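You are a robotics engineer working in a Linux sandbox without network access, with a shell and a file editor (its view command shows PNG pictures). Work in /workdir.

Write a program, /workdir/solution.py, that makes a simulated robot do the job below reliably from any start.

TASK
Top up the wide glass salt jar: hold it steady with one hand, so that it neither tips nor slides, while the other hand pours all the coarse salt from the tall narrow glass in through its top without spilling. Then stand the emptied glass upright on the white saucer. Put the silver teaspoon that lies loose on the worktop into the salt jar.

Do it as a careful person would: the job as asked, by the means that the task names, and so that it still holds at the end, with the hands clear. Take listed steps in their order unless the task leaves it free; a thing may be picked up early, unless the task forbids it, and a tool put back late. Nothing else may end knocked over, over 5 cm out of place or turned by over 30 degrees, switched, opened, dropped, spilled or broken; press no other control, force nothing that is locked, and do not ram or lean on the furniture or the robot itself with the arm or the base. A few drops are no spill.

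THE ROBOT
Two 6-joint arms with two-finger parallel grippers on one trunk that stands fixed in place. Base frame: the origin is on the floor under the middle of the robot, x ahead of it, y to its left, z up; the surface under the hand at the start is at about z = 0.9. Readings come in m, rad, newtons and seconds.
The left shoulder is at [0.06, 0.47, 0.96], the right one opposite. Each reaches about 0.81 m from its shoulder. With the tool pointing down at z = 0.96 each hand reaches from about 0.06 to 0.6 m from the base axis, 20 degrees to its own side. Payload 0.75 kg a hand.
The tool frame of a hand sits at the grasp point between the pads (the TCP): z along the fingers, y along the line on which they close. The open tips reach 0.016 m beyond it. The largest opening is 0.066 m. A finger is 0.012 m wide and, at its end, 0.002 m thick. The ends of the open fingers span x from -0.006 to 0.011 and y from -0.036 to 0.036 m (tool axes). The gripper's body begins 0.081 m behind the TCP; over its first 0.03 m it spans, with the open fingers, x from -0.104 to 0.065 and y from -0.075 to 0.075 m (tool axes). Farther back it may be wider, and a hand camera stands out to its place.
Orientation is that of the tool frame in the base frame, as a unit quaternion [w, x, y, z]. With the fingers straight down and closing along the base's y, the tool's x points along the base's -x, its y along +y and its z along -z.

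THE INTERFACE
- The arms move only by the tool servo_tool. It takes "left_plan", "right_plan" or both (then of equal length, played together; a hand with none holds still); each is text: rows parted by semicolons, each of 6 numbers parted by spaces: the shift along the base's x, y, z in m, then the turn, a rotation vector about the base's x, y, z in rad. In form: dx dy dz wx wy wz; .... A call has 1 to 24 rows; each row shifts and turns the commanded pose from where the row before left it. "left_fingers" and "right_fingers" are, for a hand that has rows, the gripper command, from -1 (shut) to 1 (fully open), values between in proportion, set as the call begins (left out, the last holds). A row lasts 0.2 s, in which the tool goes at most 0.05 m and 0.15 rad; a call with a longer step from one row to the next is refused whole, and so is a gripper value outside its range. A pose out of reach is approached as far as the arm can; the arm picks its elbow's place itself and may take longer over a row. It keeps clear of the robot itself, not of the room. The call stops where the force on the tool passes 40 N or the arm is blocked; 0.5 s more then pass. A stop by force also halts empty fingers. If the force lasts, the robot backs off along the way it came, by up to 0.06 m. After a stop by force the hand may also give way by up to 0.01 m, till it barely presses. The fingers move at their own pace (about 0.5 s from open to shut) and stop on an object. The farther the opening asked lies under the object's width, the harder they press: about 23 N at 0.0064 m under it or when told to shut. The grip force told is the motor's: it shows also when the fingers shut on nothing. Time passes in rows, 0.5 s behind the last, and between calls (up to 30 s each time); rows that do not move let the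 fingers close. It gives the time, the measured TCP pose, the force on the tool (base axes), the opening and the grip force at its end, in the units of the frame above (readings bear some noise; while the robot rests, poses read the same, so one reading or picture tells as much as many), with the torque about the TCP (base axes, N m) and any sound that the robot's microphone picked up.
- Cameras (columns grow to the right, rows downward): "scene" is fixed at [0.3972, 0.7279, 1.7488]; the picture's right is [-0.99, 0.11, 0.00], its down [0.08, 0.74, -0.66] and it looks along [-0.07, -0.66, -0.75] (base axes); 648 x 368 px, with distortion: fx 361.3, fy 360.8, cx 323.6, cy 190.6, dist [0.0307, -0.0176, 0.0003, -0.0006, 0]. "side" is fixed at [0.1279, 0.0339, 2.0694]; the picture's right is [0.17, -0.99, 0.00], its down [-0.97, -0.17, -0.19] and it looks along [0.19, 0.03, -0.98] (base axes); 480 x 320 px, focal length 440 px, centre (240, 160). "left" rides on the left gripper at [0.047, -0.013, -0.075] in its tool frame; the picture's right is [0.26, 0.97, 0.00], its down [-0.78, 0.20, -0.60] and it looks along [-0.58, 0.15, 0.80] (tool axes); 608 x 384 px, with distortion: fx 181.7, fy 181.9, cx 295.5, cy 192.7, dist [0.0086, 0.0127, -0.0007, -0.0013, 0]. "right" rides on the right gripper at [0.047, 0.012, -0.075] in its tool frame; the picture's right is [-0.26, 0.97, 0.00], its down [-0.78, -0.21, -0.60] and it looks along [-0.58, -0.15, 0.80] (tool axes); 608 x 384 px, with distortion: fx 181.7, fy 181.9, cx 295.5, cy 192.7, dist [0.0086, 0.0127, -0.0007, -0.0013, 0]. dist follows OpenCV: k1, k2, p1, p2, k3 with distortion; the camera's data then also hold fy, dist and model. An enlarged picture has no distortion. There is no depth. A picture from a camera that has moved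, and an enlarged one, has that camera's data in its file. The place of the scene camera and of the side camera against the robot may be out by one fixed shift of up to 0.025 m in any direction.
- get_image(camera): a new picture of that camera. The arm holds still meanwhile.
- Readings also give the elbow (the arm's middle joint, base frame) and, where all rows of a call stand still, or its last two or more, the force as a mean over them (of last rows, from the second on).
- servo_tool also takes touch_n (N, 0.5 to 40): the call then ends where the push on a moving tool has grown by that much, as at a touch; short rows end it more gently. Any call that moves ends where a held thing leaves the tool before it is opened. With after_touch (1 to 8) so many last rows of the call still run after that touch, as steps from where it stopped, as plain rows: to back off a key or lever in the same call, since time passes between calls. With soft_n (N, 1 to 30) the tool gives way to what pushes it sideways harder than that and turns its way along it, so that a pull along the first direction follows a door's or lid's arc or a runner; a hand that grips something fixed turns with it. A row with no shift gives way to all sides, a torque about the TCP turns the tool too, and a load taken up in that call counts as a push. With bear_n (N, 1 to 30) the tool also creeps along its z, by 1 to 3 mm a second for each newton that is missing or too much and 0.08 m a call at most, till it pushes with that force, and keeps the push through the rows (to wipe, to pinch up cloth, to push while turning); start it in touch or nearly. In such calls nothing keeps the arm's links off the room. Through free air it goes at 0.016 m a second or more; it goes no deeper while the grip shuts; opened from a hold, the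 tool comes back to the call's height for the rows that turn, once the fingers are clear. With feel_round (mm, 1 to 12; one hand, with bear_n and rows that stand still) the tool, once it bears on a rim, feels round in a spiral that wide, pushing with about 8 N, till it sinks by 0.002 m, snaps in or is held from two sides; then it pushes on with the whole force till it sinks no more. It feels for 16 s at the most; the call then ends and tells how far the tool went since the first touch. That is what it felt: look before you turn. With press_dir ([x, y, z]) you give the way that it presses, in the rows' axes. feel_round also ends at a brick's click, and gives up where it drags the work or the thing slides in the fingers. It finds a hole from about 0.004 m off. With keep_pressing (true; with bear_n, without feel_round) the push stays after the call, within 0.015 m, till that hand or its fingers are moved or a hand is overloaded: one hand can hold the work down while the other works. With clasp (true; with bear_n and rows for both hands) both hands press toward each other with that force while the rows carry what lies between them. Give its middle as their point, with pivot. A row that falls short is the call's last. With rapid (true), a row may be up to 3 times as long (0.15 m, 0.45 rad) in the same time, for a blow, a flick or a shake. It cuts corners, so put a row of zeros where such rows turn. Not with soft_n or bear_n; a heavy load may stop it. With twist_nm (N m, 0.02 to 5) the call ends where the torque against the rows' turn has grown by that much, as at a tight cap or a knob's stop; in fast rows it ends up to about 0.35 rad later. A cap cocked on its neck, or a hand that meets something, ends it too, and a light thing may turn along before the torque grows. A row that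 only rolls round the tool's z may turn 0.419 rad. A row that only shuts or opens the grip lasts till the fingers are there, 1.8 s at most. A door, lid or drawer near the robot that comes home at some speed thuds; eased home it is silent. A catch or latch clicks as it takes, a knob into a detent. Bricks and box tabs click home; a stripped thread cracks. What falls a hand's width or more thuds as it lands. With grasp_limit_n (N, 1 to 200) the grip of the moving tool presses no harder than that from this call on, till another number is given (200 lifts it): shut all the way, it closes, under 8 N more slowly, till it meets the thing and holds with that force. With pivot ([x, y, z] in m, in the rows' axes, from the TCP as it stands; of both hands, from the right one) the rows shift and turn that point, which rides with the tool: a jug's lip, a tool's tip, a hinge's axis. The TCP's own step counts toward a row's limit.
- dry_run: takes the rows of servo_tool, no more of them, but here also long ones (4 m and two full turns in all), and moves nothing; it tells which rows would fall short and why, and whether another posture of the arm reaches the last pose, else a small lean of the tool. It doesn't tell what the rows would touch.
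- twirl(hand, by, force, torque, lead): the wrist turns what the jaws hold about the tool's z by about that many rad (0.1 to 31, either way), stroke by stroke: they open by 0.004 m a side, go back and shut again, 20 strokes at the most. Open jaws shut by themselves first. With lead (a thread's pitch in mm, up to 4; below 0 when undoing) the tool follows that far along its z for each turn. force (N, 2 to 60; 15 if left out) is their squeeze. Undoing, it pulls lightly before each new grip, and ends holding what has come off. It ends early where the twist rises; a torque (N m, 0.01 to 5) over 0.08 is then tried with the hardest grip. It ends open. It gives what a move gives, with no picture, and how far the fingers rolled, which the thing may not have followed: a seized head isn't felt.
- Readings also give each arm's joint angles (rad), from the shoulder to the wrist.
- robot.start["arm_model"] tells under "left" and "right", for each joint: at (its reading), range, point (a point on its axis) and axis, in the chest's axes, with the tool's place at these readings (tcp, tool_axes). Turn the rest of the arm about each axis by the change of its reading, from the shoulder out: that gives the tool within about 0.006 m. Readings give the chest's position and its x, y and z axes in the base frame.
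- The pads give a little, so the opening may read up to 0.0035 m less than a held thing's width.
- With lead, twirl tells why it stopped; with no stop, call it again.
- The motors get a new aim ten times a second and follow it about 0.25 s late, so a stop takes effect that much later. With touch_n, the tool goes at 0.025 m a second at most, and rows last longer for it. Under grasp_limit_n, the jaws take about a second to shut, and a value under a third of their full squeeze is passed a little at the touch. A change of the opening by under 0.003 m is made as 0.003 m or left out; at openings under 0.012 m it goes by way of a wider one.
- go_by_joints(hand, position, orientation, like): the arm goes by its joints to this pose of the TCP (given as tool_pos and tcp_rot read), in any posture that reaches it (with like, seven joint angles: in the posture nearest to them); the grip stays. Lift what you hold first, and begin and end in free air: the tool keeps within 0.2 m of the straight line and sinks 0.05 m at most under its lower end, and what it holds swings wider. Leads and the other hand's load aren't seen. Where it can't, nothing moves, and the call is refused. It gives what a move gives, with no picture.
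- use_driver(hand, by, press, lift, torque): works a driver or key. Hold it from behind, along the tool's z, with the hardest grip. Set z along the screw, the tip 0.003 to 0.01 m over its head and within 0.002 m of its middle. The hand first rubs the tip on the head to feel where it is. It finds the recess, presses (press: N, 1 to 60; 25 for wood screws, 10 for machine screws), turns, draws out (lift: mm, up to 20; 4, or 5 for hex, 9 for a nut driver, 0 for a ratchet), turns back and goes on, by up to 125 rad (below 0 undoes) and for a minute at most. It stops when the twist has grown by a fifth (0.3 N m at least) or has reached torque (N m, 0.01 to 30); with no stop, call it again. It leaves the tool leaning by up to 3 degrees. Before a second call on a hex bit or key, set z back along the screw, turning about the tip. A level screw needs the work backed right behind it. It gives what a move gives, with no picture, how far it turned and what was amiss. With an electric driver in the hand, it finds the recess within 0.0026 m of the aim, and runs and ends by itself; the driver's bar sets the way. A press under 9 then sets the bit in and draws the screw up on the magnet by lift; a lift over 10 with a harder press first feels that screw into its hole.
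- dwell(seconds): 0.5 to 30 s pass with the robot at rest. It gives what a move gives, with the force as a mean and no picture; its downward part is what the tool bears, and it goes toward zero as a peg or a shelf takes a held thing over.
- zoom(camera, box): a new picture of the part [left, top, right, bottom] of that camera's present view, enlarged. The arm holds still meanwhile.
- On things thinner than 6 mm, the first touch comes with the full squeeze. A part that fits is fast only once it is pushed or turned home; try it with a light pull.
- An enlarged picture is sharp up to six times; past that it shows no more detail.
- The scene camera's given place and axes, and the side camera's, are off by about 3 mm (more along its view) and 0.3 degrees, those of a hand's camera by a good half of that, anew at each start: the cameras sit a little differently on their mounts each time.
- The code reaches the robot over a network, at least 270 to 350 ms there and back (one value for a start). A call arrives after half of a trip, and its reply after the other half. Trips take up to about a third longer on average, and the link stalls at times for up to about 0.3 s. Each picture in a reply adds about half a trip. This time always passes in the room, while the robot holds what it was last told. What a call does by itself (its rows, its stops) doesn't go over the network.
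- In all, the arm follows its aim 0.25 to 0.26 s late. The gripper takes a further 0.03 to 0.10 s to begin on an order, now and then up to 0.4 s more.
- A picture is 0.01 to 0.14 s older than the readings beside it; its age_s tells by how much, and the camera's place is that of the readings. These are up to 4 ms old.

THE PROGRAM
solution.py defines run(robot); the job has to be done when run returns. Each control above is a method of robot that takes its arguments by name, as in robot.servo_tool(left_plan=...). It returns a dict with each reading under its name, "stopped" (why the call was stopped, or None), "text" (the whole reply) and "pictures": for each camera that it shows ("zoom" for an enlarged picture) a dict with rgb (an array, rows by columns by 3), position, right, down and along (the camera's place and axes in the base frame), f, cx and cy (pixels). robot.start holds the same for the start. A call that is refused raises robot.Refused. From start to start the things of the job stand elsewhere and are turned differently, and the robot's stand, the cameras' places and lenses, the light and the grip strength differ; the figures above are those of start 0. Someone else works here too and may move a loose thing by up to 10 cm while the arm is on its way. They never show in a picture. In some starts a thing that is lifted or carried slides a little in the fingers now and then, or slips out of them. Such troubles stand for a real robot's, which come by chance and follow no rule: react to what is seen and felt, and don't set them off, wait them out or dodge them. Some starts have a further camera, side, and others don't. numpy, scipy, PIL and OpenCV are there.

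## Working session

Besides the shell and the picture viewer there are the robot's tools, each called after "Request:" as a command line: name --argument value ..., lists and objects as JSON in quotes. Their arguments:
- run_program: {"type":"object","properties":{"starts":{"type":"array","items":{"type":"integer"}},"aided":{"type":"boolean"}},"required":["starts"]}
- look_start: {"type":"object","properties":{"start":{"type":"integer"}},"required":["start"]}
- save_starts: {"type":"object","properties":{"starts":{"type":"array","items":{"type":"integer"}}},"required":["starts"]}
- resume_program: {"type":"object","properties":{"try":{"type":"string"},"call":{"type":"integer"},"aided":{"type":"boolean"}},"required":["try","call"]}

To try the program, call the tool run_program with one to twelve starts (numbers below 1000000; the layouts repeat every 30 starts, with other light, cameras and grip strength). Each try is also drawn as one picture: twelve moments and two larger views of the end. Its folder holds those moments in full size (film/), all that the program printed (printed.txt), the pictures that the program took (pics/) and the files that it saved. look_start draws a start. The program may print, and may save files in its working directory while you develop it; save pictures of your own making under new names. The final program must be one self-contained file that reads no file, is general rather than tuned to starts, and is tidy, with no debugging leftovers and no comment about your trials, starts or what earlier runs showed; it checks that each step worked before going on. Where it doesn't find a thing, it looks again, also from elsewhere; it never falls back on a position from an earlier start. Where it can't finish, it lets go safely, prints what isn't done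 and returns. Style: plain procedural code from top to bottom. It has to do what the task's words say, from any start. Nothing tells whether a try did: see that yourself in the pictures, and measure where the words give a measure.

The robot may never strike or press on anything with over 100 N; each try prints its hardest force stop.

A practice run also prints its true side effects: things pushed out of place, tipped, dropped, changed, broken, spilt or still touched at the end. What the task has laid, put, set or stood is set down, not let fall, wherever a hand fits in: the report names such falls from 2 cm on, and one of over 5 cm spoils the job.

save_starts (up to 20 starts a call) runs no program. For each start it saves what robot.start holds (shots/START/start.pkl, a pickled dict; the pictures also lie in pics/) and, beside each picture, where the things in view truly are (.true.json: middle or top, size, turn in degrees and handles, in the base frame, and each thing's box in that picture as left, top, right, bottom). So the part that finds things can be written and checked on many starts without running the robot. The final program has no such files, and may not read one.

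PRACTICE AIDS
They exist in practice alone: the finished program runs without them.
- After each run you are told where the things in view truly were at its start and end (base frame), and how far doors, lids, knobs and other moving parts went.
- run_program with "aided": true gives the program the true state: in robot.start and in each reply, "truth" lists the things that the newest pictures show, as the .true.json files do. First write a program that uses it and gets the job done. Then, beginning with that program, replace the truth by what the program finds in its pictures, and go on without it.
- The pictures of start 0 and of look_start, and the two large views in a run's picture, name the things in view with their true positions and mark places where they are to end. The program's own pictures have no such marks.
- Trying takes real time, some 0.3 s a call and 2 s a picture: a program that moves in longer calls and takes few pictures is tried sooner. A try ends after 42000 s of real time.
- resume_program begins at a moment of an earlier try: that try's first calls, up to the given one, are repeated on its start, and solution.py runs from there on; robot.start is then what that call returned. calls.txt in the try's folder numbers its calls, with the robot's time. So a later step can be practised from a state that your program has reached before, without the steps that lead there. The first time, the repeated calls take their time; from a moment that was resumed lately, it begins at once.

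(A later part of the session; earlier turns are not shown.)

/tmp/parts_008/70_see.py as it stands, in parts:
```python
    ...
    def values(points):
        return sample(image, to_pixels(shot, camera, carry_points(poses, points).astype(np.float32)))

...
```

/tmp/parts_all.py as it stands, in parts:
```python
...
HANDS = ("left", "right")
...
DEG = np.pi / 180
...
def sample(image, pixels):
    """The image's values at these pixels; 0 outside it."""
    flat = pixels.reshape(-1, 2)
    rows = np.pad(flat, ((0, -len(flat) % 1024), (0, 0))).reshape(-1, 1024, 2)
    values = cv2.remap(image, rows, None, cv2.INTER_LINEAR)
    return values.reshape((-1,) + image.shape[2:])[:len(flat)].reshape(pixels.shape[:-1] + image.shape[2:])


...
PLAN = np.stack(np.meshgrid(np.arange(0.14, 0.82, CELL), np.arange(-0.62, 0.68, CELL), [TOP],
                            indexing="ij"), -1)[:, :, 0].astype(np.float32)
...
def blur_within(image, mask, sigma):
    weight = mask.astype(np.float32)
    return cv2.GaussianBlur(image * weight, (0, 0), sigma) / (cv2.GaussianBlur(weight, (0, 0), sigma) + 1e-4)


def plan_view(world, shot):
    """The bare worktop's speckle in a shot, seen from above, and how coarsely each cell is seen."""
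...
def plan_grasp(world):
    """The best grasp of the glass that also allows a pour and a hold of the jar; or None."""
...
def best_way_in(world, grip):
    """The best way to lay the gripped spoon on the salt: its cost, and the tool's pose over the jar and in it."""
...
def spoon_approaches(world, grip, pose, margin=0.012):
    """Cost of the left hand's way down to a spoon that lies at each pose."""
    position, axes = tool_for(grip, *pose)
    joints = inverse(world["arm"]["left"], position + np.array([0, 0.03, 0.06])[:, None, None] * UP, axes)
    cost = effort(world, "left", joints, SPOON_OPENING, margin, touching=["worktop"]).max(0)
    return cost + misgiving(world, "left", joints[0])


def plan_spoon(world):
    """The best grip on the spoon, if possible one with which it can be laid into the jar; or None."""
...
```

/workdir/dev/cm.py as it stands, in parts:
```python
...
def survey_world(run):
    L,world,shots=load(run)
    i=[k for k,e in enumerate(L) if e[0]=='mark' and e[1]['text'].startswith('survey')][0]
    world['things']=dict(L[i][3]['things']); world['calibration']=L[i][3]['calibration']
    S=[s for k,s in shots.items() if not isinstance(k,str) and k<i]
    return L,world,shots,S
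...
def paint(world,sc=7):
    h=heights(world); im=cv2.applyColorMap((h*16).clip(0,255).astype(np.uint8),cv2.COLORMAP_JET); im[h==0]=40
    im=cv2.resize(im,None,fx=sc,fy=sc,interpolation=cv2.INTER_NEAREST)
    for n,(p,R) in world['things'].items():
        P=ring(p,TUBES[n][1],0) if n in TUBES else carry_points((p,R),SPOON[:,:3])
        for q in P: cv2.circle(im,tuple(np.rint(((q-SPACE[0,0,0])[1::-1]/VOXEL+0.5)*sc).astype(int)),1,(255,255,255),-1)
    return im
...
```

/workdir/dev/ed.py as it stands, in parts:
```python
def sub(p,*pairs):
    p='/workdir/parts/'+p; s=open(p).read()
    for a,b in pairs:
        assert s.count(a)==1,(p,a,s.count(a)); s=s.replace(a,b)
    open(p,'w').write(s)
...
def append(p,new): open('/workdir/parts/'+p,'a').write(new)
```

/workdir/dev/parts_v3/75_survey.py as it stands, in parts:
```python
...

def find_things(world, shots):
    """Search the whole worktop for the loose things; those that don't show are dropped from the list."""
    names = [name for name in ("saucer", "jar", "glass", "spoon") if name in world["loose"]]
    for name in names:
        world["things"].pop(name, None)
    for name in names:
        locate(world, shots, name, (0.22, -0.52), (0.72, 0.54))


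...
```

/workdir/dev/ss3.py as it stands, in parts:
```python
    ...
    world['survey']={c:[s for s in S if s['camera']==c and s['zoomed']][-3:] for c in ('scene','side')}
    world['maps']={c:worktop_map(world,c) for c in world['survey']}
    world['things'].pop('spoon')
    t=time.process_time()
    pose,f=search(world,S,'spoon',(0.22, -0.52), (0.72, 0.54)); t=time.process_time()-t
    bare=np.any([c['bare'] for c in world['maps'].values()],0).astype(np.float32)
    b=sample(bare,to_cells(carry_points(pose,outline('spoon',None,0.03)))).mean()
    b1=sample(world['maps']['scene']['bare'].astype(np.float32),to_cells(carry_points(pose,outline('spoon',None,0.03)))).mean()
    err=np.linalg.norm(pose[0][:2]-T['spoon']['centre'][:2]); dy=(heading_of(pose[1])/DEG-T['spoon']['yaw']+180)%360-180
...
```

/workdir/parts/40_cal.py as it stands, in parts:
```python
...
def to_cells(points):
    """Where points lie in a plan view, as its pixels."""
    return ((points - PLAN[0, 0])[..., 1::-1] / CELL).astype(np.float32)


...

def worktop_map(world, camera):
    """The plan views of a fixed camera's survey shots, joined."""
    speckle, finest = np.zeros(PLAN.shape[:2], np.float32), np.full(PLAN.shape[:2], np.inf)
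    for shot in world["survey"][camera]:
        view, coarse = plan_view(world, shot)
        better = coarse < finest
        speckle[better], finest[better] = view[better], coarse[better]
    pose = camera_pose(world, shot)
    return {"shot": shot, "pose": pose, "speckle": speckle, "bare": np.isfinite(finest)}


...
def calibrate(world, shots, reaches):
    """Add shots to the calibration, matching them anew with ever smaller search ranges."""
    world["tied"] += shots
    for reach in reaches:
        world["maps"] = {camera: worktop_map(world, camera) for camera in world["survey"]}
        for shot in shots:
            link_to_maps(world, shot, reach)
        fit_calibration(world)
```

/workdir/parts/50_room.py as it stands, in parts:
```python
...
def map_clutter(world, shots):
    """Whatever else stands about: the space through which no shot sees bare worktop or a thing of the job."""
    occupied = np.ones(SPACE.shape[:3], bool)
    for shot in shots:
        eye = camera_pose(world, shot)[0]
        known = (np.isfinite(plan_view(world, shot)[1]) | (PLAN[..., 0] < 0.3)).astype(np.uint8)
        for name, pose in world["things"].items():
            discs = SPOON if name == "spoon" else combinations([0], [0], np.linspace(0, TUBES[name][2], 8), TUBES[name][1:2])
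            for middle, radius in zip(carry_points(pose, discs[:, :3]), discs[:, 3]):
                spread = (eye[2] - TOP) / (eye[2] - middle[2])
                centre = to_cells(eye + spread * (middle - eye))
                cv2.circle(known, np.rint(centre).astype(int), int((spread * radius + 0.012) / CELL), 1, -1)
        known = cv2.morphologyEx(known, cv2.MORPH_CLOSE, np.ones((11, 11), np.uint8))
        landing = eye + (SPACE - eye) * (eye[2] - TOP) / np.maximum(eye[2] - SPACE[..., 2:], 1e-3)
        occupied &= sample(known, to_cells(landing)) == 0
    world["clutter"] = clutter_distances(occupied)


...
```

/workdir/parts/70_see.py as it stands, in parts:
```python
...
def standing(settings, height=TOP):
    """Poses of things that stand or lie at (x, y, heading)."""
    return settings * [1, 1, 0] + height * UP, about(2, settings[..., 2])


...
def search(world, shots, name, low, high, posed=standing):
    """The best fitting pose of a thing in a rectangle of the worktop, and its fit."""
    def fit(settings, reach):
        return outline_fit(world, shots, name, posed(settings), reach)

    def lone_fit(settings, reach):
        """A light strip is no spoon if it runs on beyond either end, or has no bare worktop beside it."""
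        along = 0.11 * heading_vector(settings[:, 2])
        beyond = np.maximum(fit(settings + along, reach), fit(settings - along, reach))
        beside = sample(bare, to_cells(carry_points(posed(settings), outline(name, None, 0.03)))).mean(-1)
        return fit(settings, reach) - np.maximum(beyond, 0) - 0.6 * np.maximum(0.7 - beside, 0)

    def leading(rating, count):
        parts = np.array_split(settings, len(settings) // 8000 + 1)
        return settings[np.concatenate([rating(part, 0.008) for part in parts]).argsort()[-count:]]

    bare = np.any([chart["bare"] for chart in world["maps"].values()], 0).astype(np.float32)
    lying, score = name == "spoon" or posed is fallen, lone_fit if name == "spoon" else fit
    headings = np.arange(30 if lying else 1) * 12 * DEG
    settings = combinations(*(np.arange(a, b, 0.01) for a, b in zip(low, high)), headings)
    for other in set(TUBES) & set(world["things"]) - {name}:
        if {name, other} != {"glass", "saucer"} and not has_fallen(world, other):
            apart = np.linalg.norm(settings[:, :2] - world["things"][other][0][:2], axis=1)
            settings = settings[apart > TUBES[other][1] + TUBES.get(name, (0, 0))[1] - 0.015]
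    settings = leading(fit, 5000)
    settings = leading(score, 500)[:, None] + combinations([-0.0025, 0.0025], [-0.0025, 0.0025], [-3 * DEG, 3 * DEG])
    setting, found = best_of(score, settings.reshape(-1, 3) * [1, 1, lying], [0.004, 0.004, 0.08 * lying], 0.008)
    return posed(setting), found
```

View /workdir/v/m1.png

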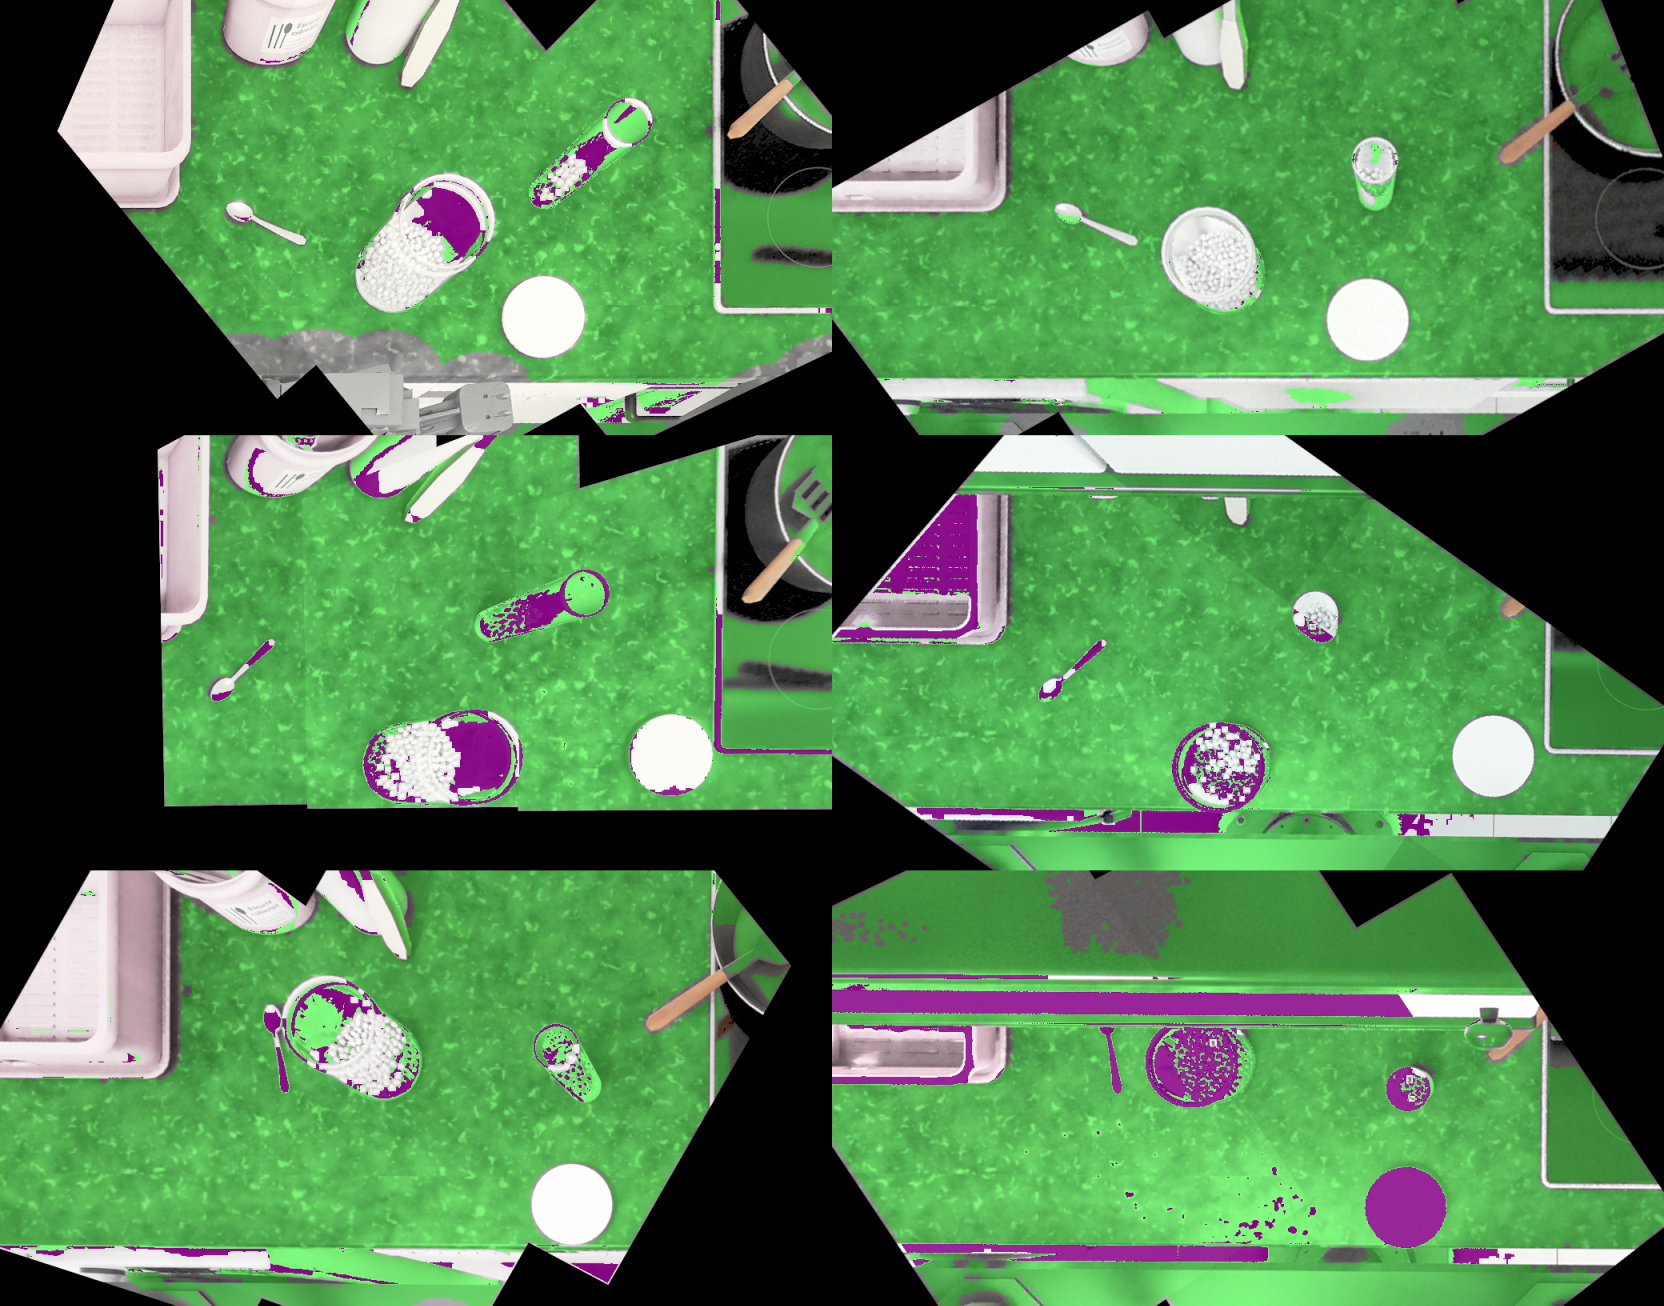

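```bash
cd /workdir/dev; cat > bm2.py <<'EOF'
from cm import *
rows=[]
for run in sys.argv[1:]:
    L,world,shots,S=survey_world(run)
    world['survey']={c:[s for s in S if s['camera']==c and s['zoomed']][-3:] for c in ('scene','side')}
    row=[]
    for s in [world['survey']['scene'][0],world['survey']['side'][0],world['survey']['side'][2],S[4],S[13]]:
        sp,co=plan_view(world,s); b=np.isfinite(co)
        inner=cv2.erode(b.astype(np.uint8),np.ones((5,5),np.uint8))>0
        e=blur_within(np.abs(cv2.GaussianBlur(sp,(0,0),1.5)),inner,6)
        mid=inner&(np.abs(PLAN[...,0]-0.42)<0.14)&(np.abs(PLAN[...,1])<0.4)
        m=np.median(e[mid]); print(run,s['camera'],round(m,4))
        im=cv2.applyColorMap((e/m*128).clip(0,255).astype(np.uint8),cv2.COLORMAP_JET); im[~b]=0
        row+=[im[::-1,::-1]]
    rows.append(np.vstack(row))
cv2.imwrite('/workdir/v/m1.png',cv2.resize(np.hstack(rows),None,fx=0.5,fy=0.5,interpolation=cv2.INTER_AREA))
EOF
python3 bm2.py 028_start25 028_start26 028_start29
```

```text
028_start25 scene 0.0496
028_start25 side 0.042
028_start25 side 0.0392
028_start25 left 0.0369
028_start25 right 0.0393
028_start26 scene 0.0519
028_start26 side 0.0387
028_start26 side 0.04
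028_start26 left 0.039
028_start26 right 0.0371
028_start29 scene 0.0426
028_start29 side 0.0333
028_start29 side 0.0361
028_start29 left 0.036
028_start29 right 0.0357
```

View /workdir/v/m1.png

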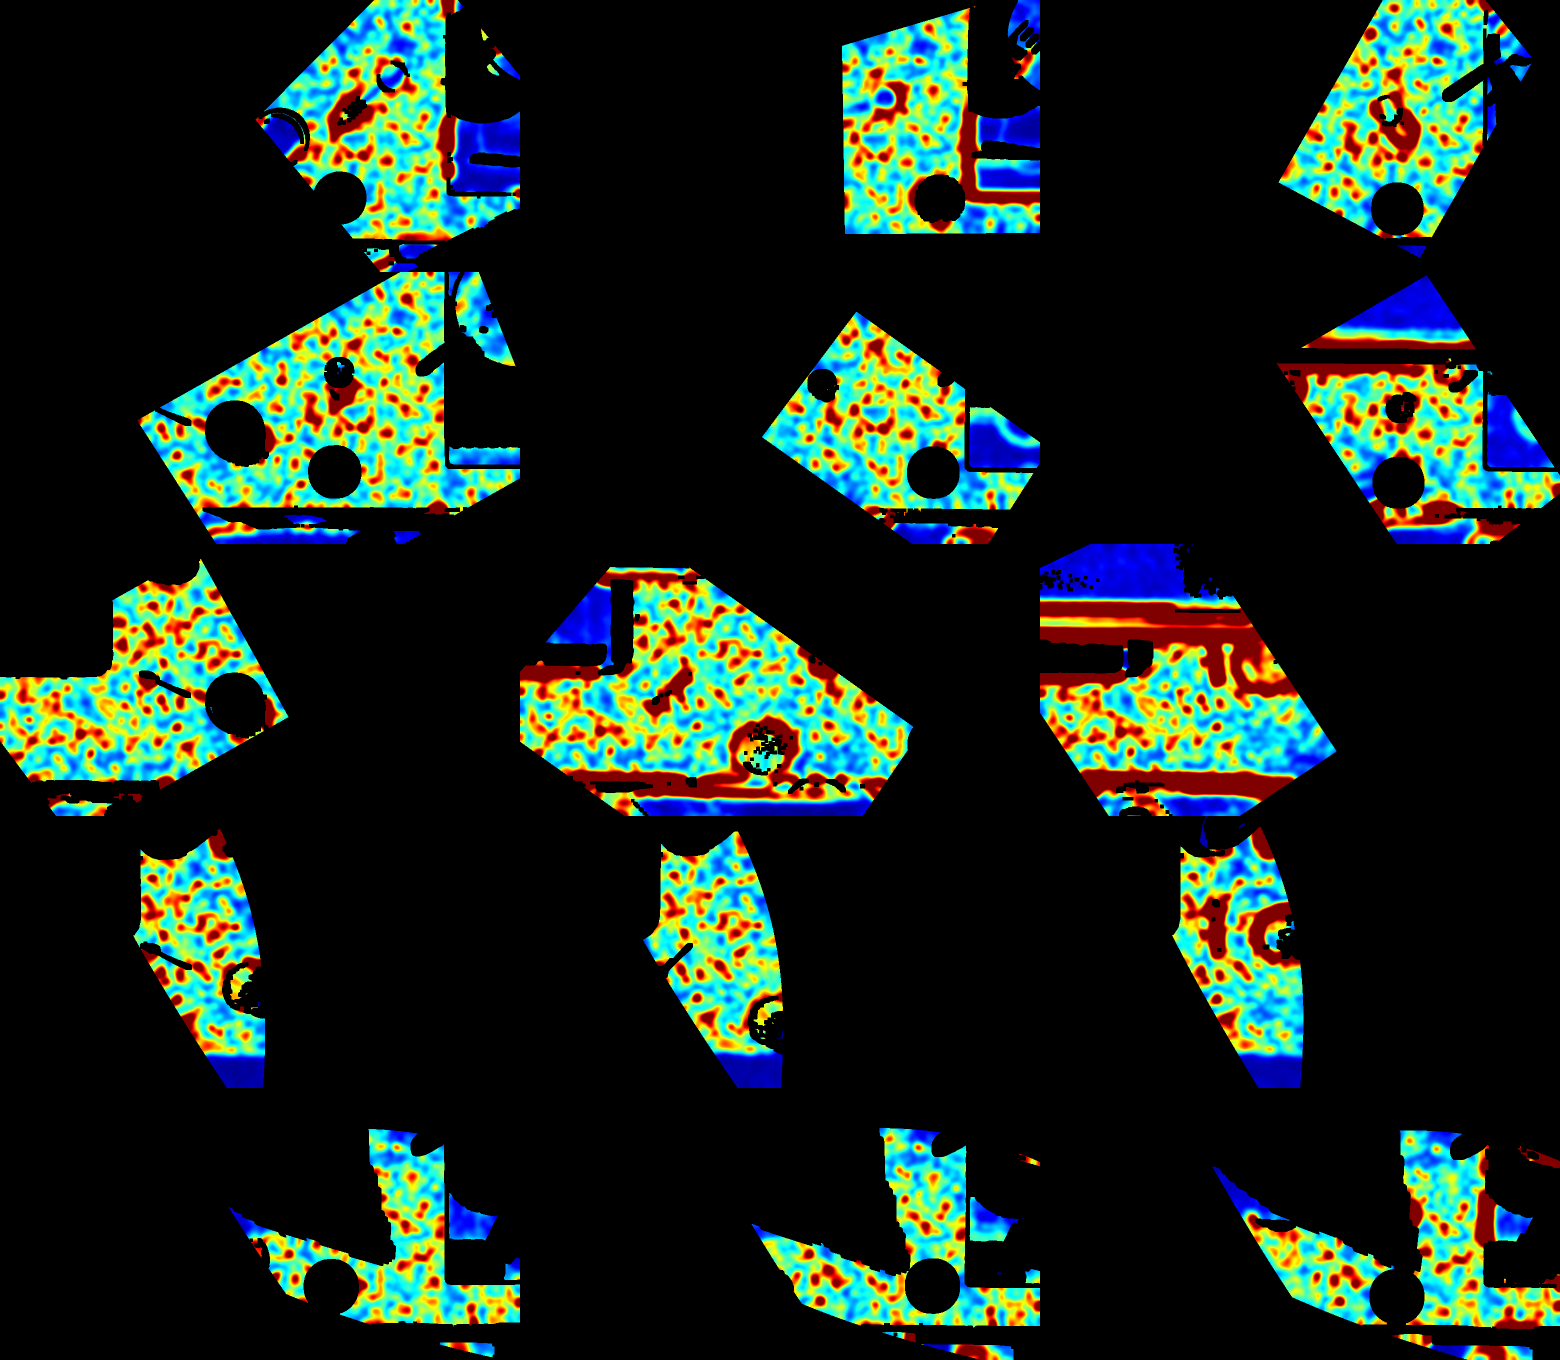

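```bash
cd /workdir/dev; cat > bm2.py <<'EOF'
from cm import *
rows=[]
for run in sys.argv[1:]:
    L,world,shots,S=survey_world(run)
    world['survey']={c:[s for s in S if s['camera']==c and s['zoomed']][-3:] for c in ('scene','side')}
    row=[]
    for s in [world['survey']['scene'][0],world['survey']['side'][0],world['survey']['side'][2],S[4],S[13]]:
        sp,co=plan_view(world,s); b=np.isfinite(co)
        e=np.sqrt(cv2.cornerMinEigenVal(cv2.GaussianBlur(sp,(0,0),1.5),21).clip(0))
        mid=b&(np.abs(PLAN[...,0]-0.42)<0.14)&(np.abs(PLAN[...,1])<0.4)
        m=np.median(e[mid]); print(run,s['camera'],round(m,4),np.percentile(e[mid],[1,5])/m)
        im=cv2.applyColorMap((e/m*128).clip(0,255).astype(np.uint8),cv2.COLORMAP_JET); im[~b]=0; im[b&(e<0.4*m)]=255
        row+=[im[::-1,::-1]]
    rows.append(np.vstack(row))
cv2.imwrite('/workdir/v/m1.png',cv2.resize(np.hstack(rows),None,fx=0.5,fy=0.5,interpolation=cv2.INTER_AREA))
EOF
python3 bm2.py 028_start25 028_start26 028_start29
```

```text
028_start25 scene 0.0279 [0.08 0.16]
028_start25 side 0.0252 [0.44 0.55]
028_start25 side 0.0238 [0.44 0.52]
028_start25 left 0.0195 [0.38 0.5 ]
028_start25 right 0.022 [0.1  0.44]
028_start26 scene 0.0278 [0.39 0.58]
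028_start26 side 0.0226 [0.43 0.53]
028_start26 side 0.0235 [0.44 0.55]
028_start26 left 0.021 [0.43 0.56]
028_start26 right 0.0197 [0.12 0.51]
028_start29 scene 0.0242 [0.39 0.54]
028_start29 side 0.0188 [0.36 0.5 ]
028_start29 side 0.0197 [0.36 0.51]
028_start29 left 0.0166 [0.36 0.47]
028_start29 right 0.0178 [0.18 0.41]
```

View /workdir/v/m1.png

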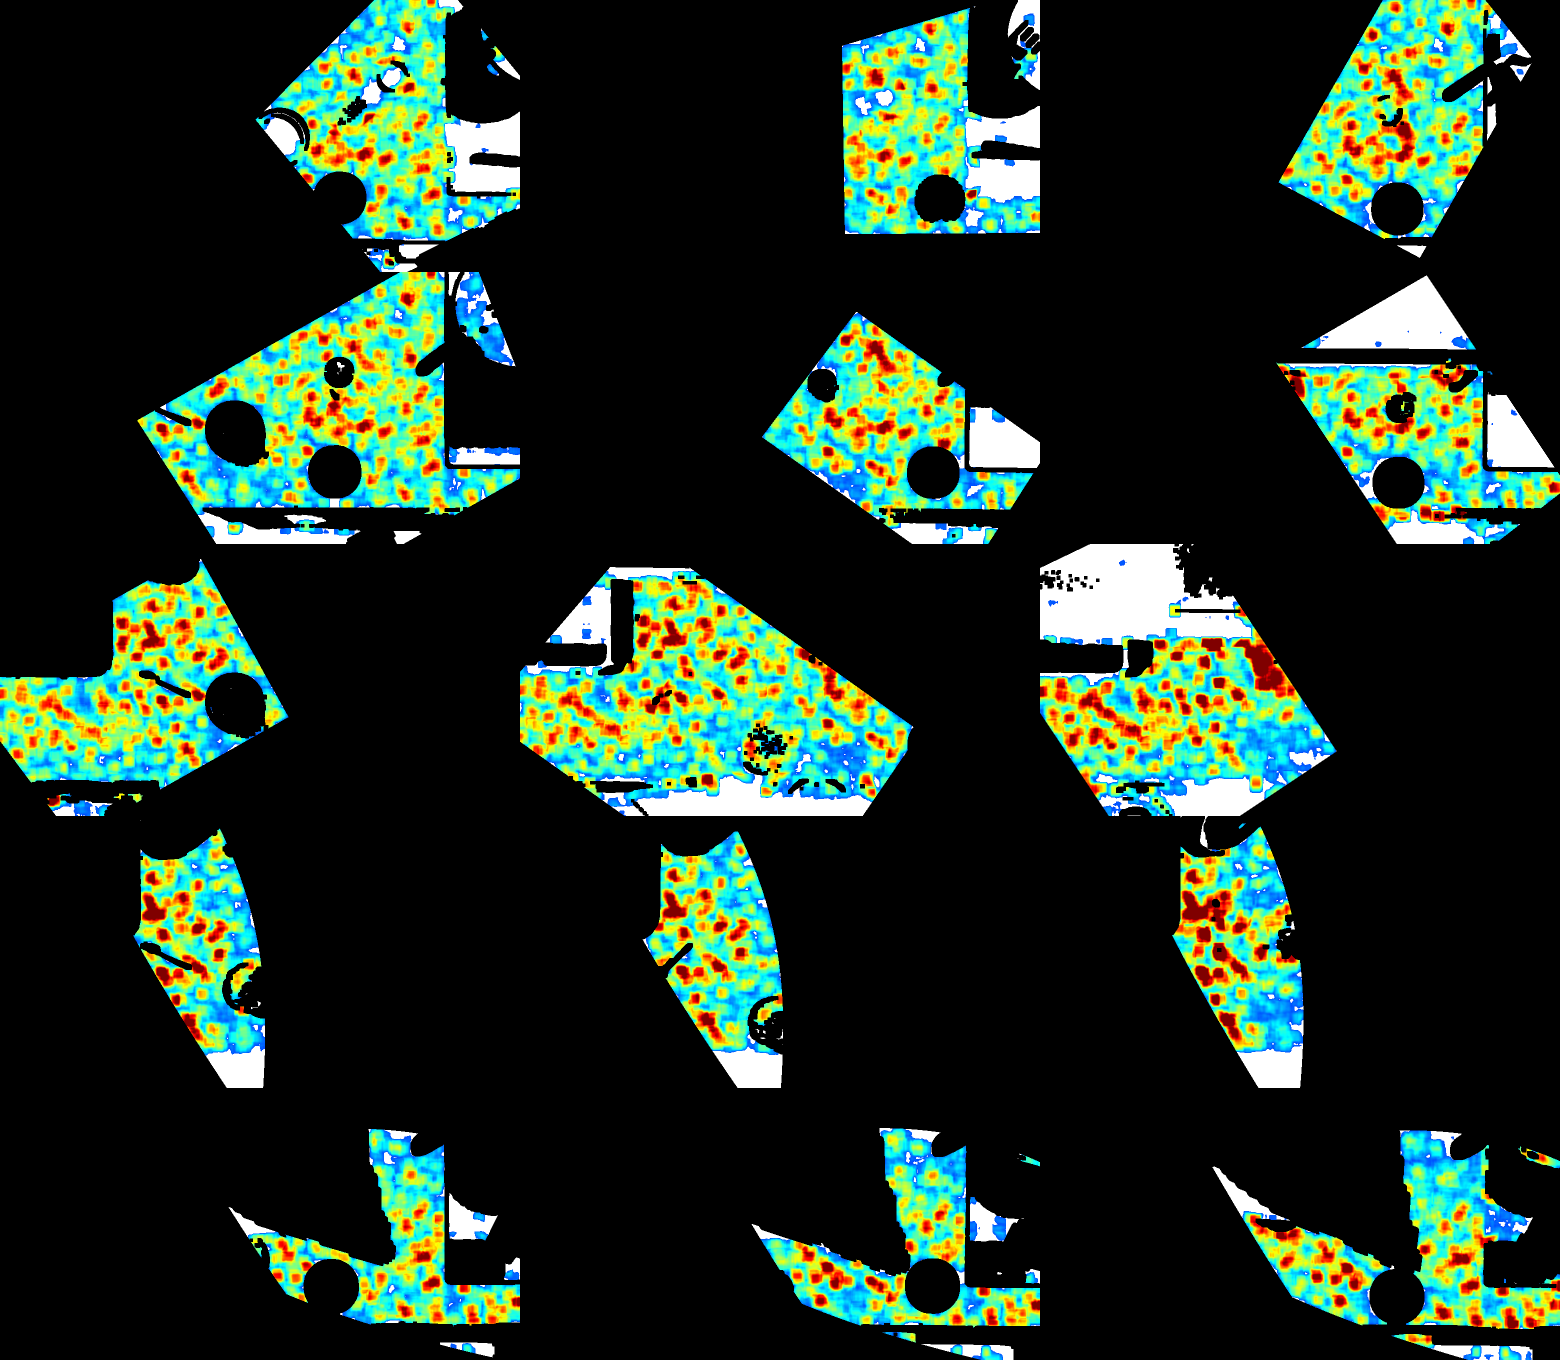

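```bash
cd /workdir/dev; python3 - <<'EOF'
from ed import *
sub('40_cal.py',('''def worktop_map(''','''def bare_worktop(world, shot):
    """Mask of the cells of a plan view that surely show the worktop: they have speckle, which runs in all directions."""
    speckle, coarse = plan_view(world, shot)
    bare = np.isfinite(coarse)
    texture = cv2.cornerMinEigenVal(cv2.GaussianBlur(speckle, (0, 0), 1.5), 21)
    return bare & (blur_within(texture > 0.1 * np.percentile(texture[bare], 70), bare, 10) > 0.6) if bare.any() else bare


def worktop_map('''))
sub('50_room.py',('''known = (np.isfinite(plan_view(world, shot)[1]) | (PLAN[..., 0] < 0.3))''','''known = (shot["bare"] | (PLAN[..., 0] < 0.3))'''))
sub('70_see.py',('''    bare = np.any([chart["bare"] for chart in world["maps"].values()], 0).astype(np.float32)
''',''),('''beside = sample(bare, to_cells(''','''beside = sample(world["bare"], to_cells('''))
sub('75_survey.py',('''    find_things(world, shots)
    if not world["loose"]''','''    for shot in shots:
        shot["bare"] = bare_worktop(world, shot)
    world["bare"] = np.any([shot["bare"] for shot in shots], 0).astype(np.float32)
    find_things(world, shots)
    if not world["loose"]'''))
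EOF
cat > cm5.py <<'EOF'
from cm import *
rows=[]
for run in sys.argv[1:]:
    L,world,shots,S=survey_world(run)
    world['sag']=dict.fromkeys(HANDS,np.zeros(6))
    if run=='028_start25': world['things']['spoon']=standing(np.array([0.465,0.265,67*DEG]))
    row=[];out=[]
    for new in (0,1):
        for s in S: s['bare']=bare_worktop(world,s) if new else np.isfinite(plan_view(world,s)[1])
        map_clutter(world,S); row.append(paint(world,4)[::-1,::-1])
        p=plan_grasp(world); g=plan_spoon(world)
        out.append('%s %s'%(p and round(p['cost'],1), g is not None and np.round([spoon_approaches(world,g,world['things']['spoon'])[0],best_way_in(world,g)[0]],1)))
    b=np.any([s['bare'] for s in S],0)
    row.append(cv2.resize(np.dstack([b*200]*3).astype(np.uint8),row[0].shape[1::-1])[::-1,::-1])
    print(run,out,flush=True)
    cv2.imwrite('/tmp/cm5_%s.png'%run,np.hstack(row))
EOF
A="028_start25 028_start17 028_start18 028_start20 028_start22 028_start24 028_start26 028_start28"; B="028_start29 028_start30 028_start38 023_start0 023_start12 023_start19 023_start23 023_start5"
(OMP_NUM_THREADS=1 python3 cm5.py $A > /tmp/a.txt 2>&1 &
OMP_NUM_THREADS=1 python3 cm5.py $B > /tmp/b.txt 2>&1; wait); cat /tmp/a.txt /tmp/b.txt
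python3 -c "
import cv2,numpy as np
cv2.imwrite('/workdir/v/m1.png',np.vstack([cv2.imread('/tmp/cm5_%s.png'%r) for r in '028_start25 028_start26 028_start29 028_start28 028_start30 023_start19'.split()]))"
```

```text
028_start25 ['3.9 [0.1 2.9]', '3.9 [0.1 2.9]']
028_start17 ['4.3 [0.  1.7]', '4.3 [0.  1.7]']
028_start18 ['5.1 [0.1 3.7]', '5.1 [0.1 3.7]']
028_start20 ['4.4 [0.  2.9]', '4.4 [0.  2.9]']
028_start22 ['4.1 [0.1 2.6]', '4.1 [0.1 2.6]']
028_start24 ['4.2 [0.  2.3]', '4.2 [0.  2.3]']
028_start26 ['4.3 [0.  1.7]', '4.3 [0.  1.7]']
028_start28 ['5.2 [0.  2.7]', '5.2 [0.  2.7]']
028_start29 ['4.6 [0.6 2.6]', '5.1 [0.6 2.6]']
028_start30 ['6.3 [0.6 7.3]', '6.3 [0.6 7.3]']
028_start38 ['5.6 [1.6 8.7]', '5.6 [1.6 8.7]']
023_start0 ['6.4 [1.7 6.3]', '6.4 [1.7 6.3]']
023_start12 ['4.2 [0.4 1.7]', '4.2 [0.6 1.7]']
023_start19 ['17.9 [0.  9.3]', '17.9 [0.  9.3]']
023_start23 ['6.6 [0.  3.7]', '6.6 [0.  3.7]']
023_start5 ['6.4 [0.2 1.7]', '6.4 [0.2 1.7]']
```

View /workdir/v/m1.png

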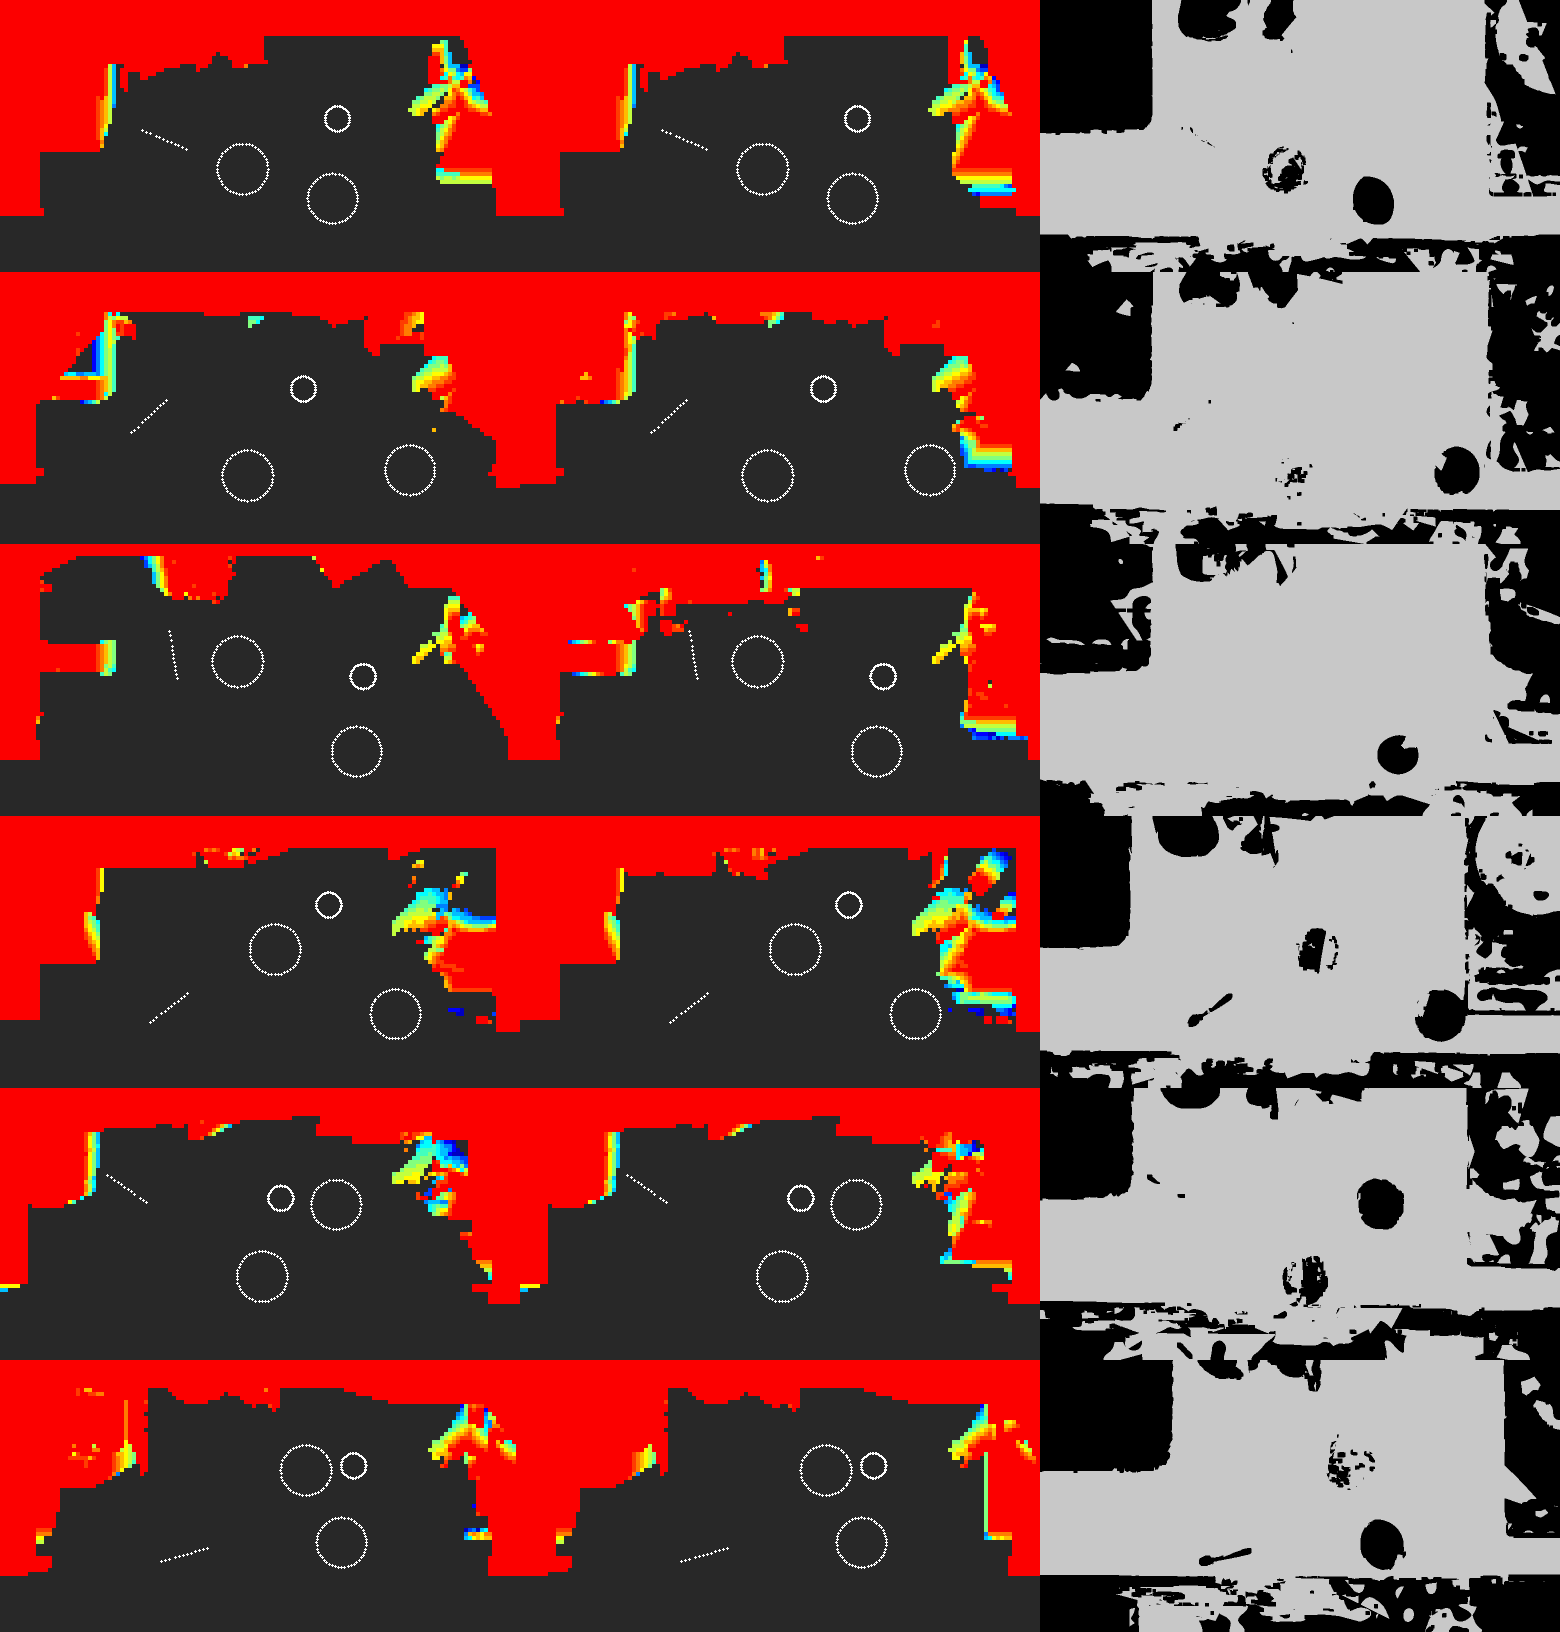

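```bash
cd /workdir/dev; python3 - <<'EOF'
from ed import *
sub('75_survey.py',('''np.any([shot["bare"] for shot in shots], 0).astype(np.float32)''','''(sum(shot["bare"] for shot in shots) >= 3).astype(np.float32)'''))
sub('70_see.py',('''0.6 * np.maximum(0.7 - beside, 0)''','''0.6 * np.maximum(0.85 - beside, 0)'''))
import re
s=open('ss3.py').read()
s=s.replace("""    world['maps']={c:worktop_map(world,c) for c in world['survey']}
""","""    B=[bare_worktop(world,s) for s in S]; world['bare']=(sum(B)>=3).astype(np.float32)
""").replace("""    bare=np.any([c['bare'] for c in world['maps'].values()],0).astype(np.float32)
""","""    bare=world['bare']
""").replace("""world['maps']['scene']['bare'].astype(np.float32)""","""(sum(b for b,s in zip(B,S) if s['camera']!='side')>=3).astype(np.float32)""")
open('ss3.py','w').write(s)
EOF
A="028_start25 028_start17 028_start18 028_start20 028_start22 028_start24 028_start26 028_start28"; B="028_start29 028_start30 028_start38 023_start0 023_start12 023_start19 023_start23 023_start5"
(OMP_NUM_THREADS=1 python3 ss3.py $A > /tmp/a.txt 2>&1 &
OMP_NUM_THREADS=1 python3 ss3.py $B > /tmp/b.txt 2>&1; wait); cat /tmp/a.txt /tmp/b.txt
```

```text
028_start25 [0.47 0.27] err 0.002 0 fit 0.77 bare 1.00 1.00 | false [0.49 0.35] 0.41 t27
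028_start17 [0.37 0.21] err 0.002 0 fit 0.77 bare 1.00 1.00 | false [0.42 0.28] 0.41 t26
028_start18 [0.47 0.22] err 0.009 -1 fit 0.82 bare 1.00 1.00 | false [0.49 0.3 ] 0.44 t27
028_start20 [0.53 0.29] err 0.008 1 fit 0.77 bare 1.00 1.00 | false [ 0.48 -0.38] 0.46 t27
028_start22 [0.47 0.25] err 0.004 1 fit 0.79 bare 1.00 1.00 | false [0.52 0.32] 0.44 t25
028_start24 [0.38 0.26] err 0.009 1 fit 0.80 bare 1.00 1.00 | false [0.44 0.33] 0.37 t26
028_start26 [0.45 0.3 ] err 0.006 -1 fit 0.75 bare 1.00 1.00 | false [0.39 0.36] 0.30 t26
028_start28 [0.33 0.25] err 0.002 -1 fit 0.76 bare 1.00 1.00 | false [ 0.47 -0.38] 0.43 t26
028_start29 [0.54 0.24] err 0.004 1 fit 0.74 bare 1.00 1.00 | false [0.63 0.25] 0.33 t27
028_start30 [0.56 0.35] err 0.008 0 fit 0.81 bare 1.00 0.98 | false [ 0.54 -0.39] 0.44 t26
028_start38 [0.42 0.35] err 0.005 -0 fit 0.76 bare 1.00 1.00 | false [ 0.7 -0. ] 0.18 t27
023_start0 [0.56 0.35] err 0.008 -1 fit 0.84 bare 0.96 0.81 | false [0.52 0.28] 0.31 t19
023_start12 [0.39 0.43] err 0.005 1 fit 0.64 bare 1.00 0.69 | false [ 0.41 -0.38] 0.33 t19
023_start19 [0.33 0.21] err 0.005 0 fit 0.79 bare 0.88 0.85 | false [0.32 0.31] 0.34 t19
023_start23 [0.46 0.23] err 0.009 -1 fit 0.75 bare 1.00 1.00 | false [0.55 0.25] 0.38 t19
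023_start5 [0.51 0.16] err 0.008 0 fit 0.74 bare 1.00 1.00 | false [0.6  0.14] 0.44 t19
```

```bash
cd /workdir/dev; cat > bm3.py <<'EOF'
from cm import *
for run in sys.argv[1:]:
    L,world,shots,S=survey_world(run)
    o={}
    for s in S:
        sp,co=plan_view(world,s); b=np.isfinite(co)
        e=np.sqrt(cv2.cornerMinEigenVal(cv2.GaussianBlur(sp,(0,0),1.5),21).clip(0))
        mid=b&(np.abs(PLAN[...,0]-0.42)<0.14)&(np.abs(PLAN[...,1])<0.36)
        if mid.sum()>3000: o.setdefault(s['camera'],[]).append(np.median(e[mid]))
    print(run,{c:(int(1000*min(v)),int(1000*max(v))) for c,v in o.items()},flush=True)
EOF
A="028_start25 028_start17 028_start18 028_start20 028_start22 028_start24 028_start26 028_start28 020_start10 020_start11 020_start14 020_start15 015_start2"; B="028_start29 028_start30 028_start38 023_start0 023_start12 023_start19 023_start23 023_start5 020_start16 020_start7 020_start9 015_start21 015_start4 015_start8"
(OMP_NUM_THREADS=1 python3 bm3.py $A > /tmp/a.txt 2>&1 &
OMP_NUM_THREADS=1 python3 bm3.py $B > /tmp/b.txt 2>&1; wait); cat /tmp/a.txt /tmp/b.txt
```

```text
028_start25 {'left': (19, 21), 'right': (20, 23), 'scene': (24, 27), 'side': (23, 25)}
028_start17 {'left': (18, 21), 'right': (18, 22), 'scene': (20, 25), 'side': (18, 21)}
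028_start18 {'left': (17, 23), 'right': (19, 23), 'scene': (24, 26), 'side': (19, 26)}
028_start20 {'left': (18, 20), 'right': (15, 18), 'scene': (22, 25), 'side': (24, 26)}
028_start22 {'left': (15, 19), 'right': (18, 22), 'scene': (18, 22), 'side': (18, 23)}
028_start24 {'left': (19, 22), 'right': (17, 21), 'scene': (20, 25), 'side': (20, 22)}
028_start26 {'left': (20, 23), 'right': (16, 22), 'scene': (25, 27), 'side': (22, 23)}
028_start28 {'left': (21, 24), 'right': (19, 23), 'scene': (21, 26), 'side': (22, 25)}
020_start10 {'left': (19, 21), 'right': (13, 19), 'scene': (21, 22), 'side': (17, 24)}
020_start11 {'left': (21, 23), 'right': (17, 21), 'scene': (22, 24), 'side': (22, 25)}
020_start14 {'left': (19, 21), 'right': (15, 19), 'scene': (17, 20), 'side': (16, 22)}
020_start15 {'left': (19, 21), 'right': (16, 19), 'scene': (24, 25), 'side': (23, 24)}
015_start2 {'left': (16, 18), 'right': (18, 22), 'scene': (24, 27), 'side': (17, 21)}
028_start29 {'left': (16, 19), 'right': (15, 19), 'scene': (24, 25), 'side': (18, 19)}
028_start30 {'left': (16, 20), 'right': (17, 23), 'scene': (22, 25), 'side': (18, 21)}
028_start38 {'left': (21, 23), 'right': (19, 22), 'scene': (25, 26), 'side': (21, 25)}
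023_start0 {'left': (20, 23), 'right': (15, 21), 'scene': (22, 24), 'side': (21, 22)}
023_start12 {'left': (19, 21), 'right': (13, 21), 'scene': (24, 25), 'side': (23, 25)}
023_start19 {'left': (20, 24), 'right': (19, 22), 'scene': (22, 24), 'side': (22, 22)}
023_start23 {'left': (15, 18), 'right': (16, 19), 'scene': (22, 23), 'side': (21, 22)}
023_start5 {'left': (18, 22), 'right': (15, 20), 'scene': (25, 26), 'side': (20, 21)}
020_start16 {'left': (19, 20), 'right': (16, 20), 'scene': (22, 26), 'side': (21, 21)}
020_start7 {'left': (21, 24), 'right': (16, 21), 'scene': (19, 20), 'side': (16, 22)}
020_start9 {'left': (22, 23), 'right': (13, 23), 'scene': (21, 22), 'side': (23, 27)}
015_start21 {'left': (17, 20), 'right': (16, 20), 'scene': (25, 25), 'side': (23, 25)}
015_start4 {'left': (15, 18), 'right': (20, 24), 'scene': (23, 24), 'side': (20, 21)}
015_start8 {'left': (16, 20), 'right': (18, 23), 'scene': (24, 27), 'side': (22, 24)}
```

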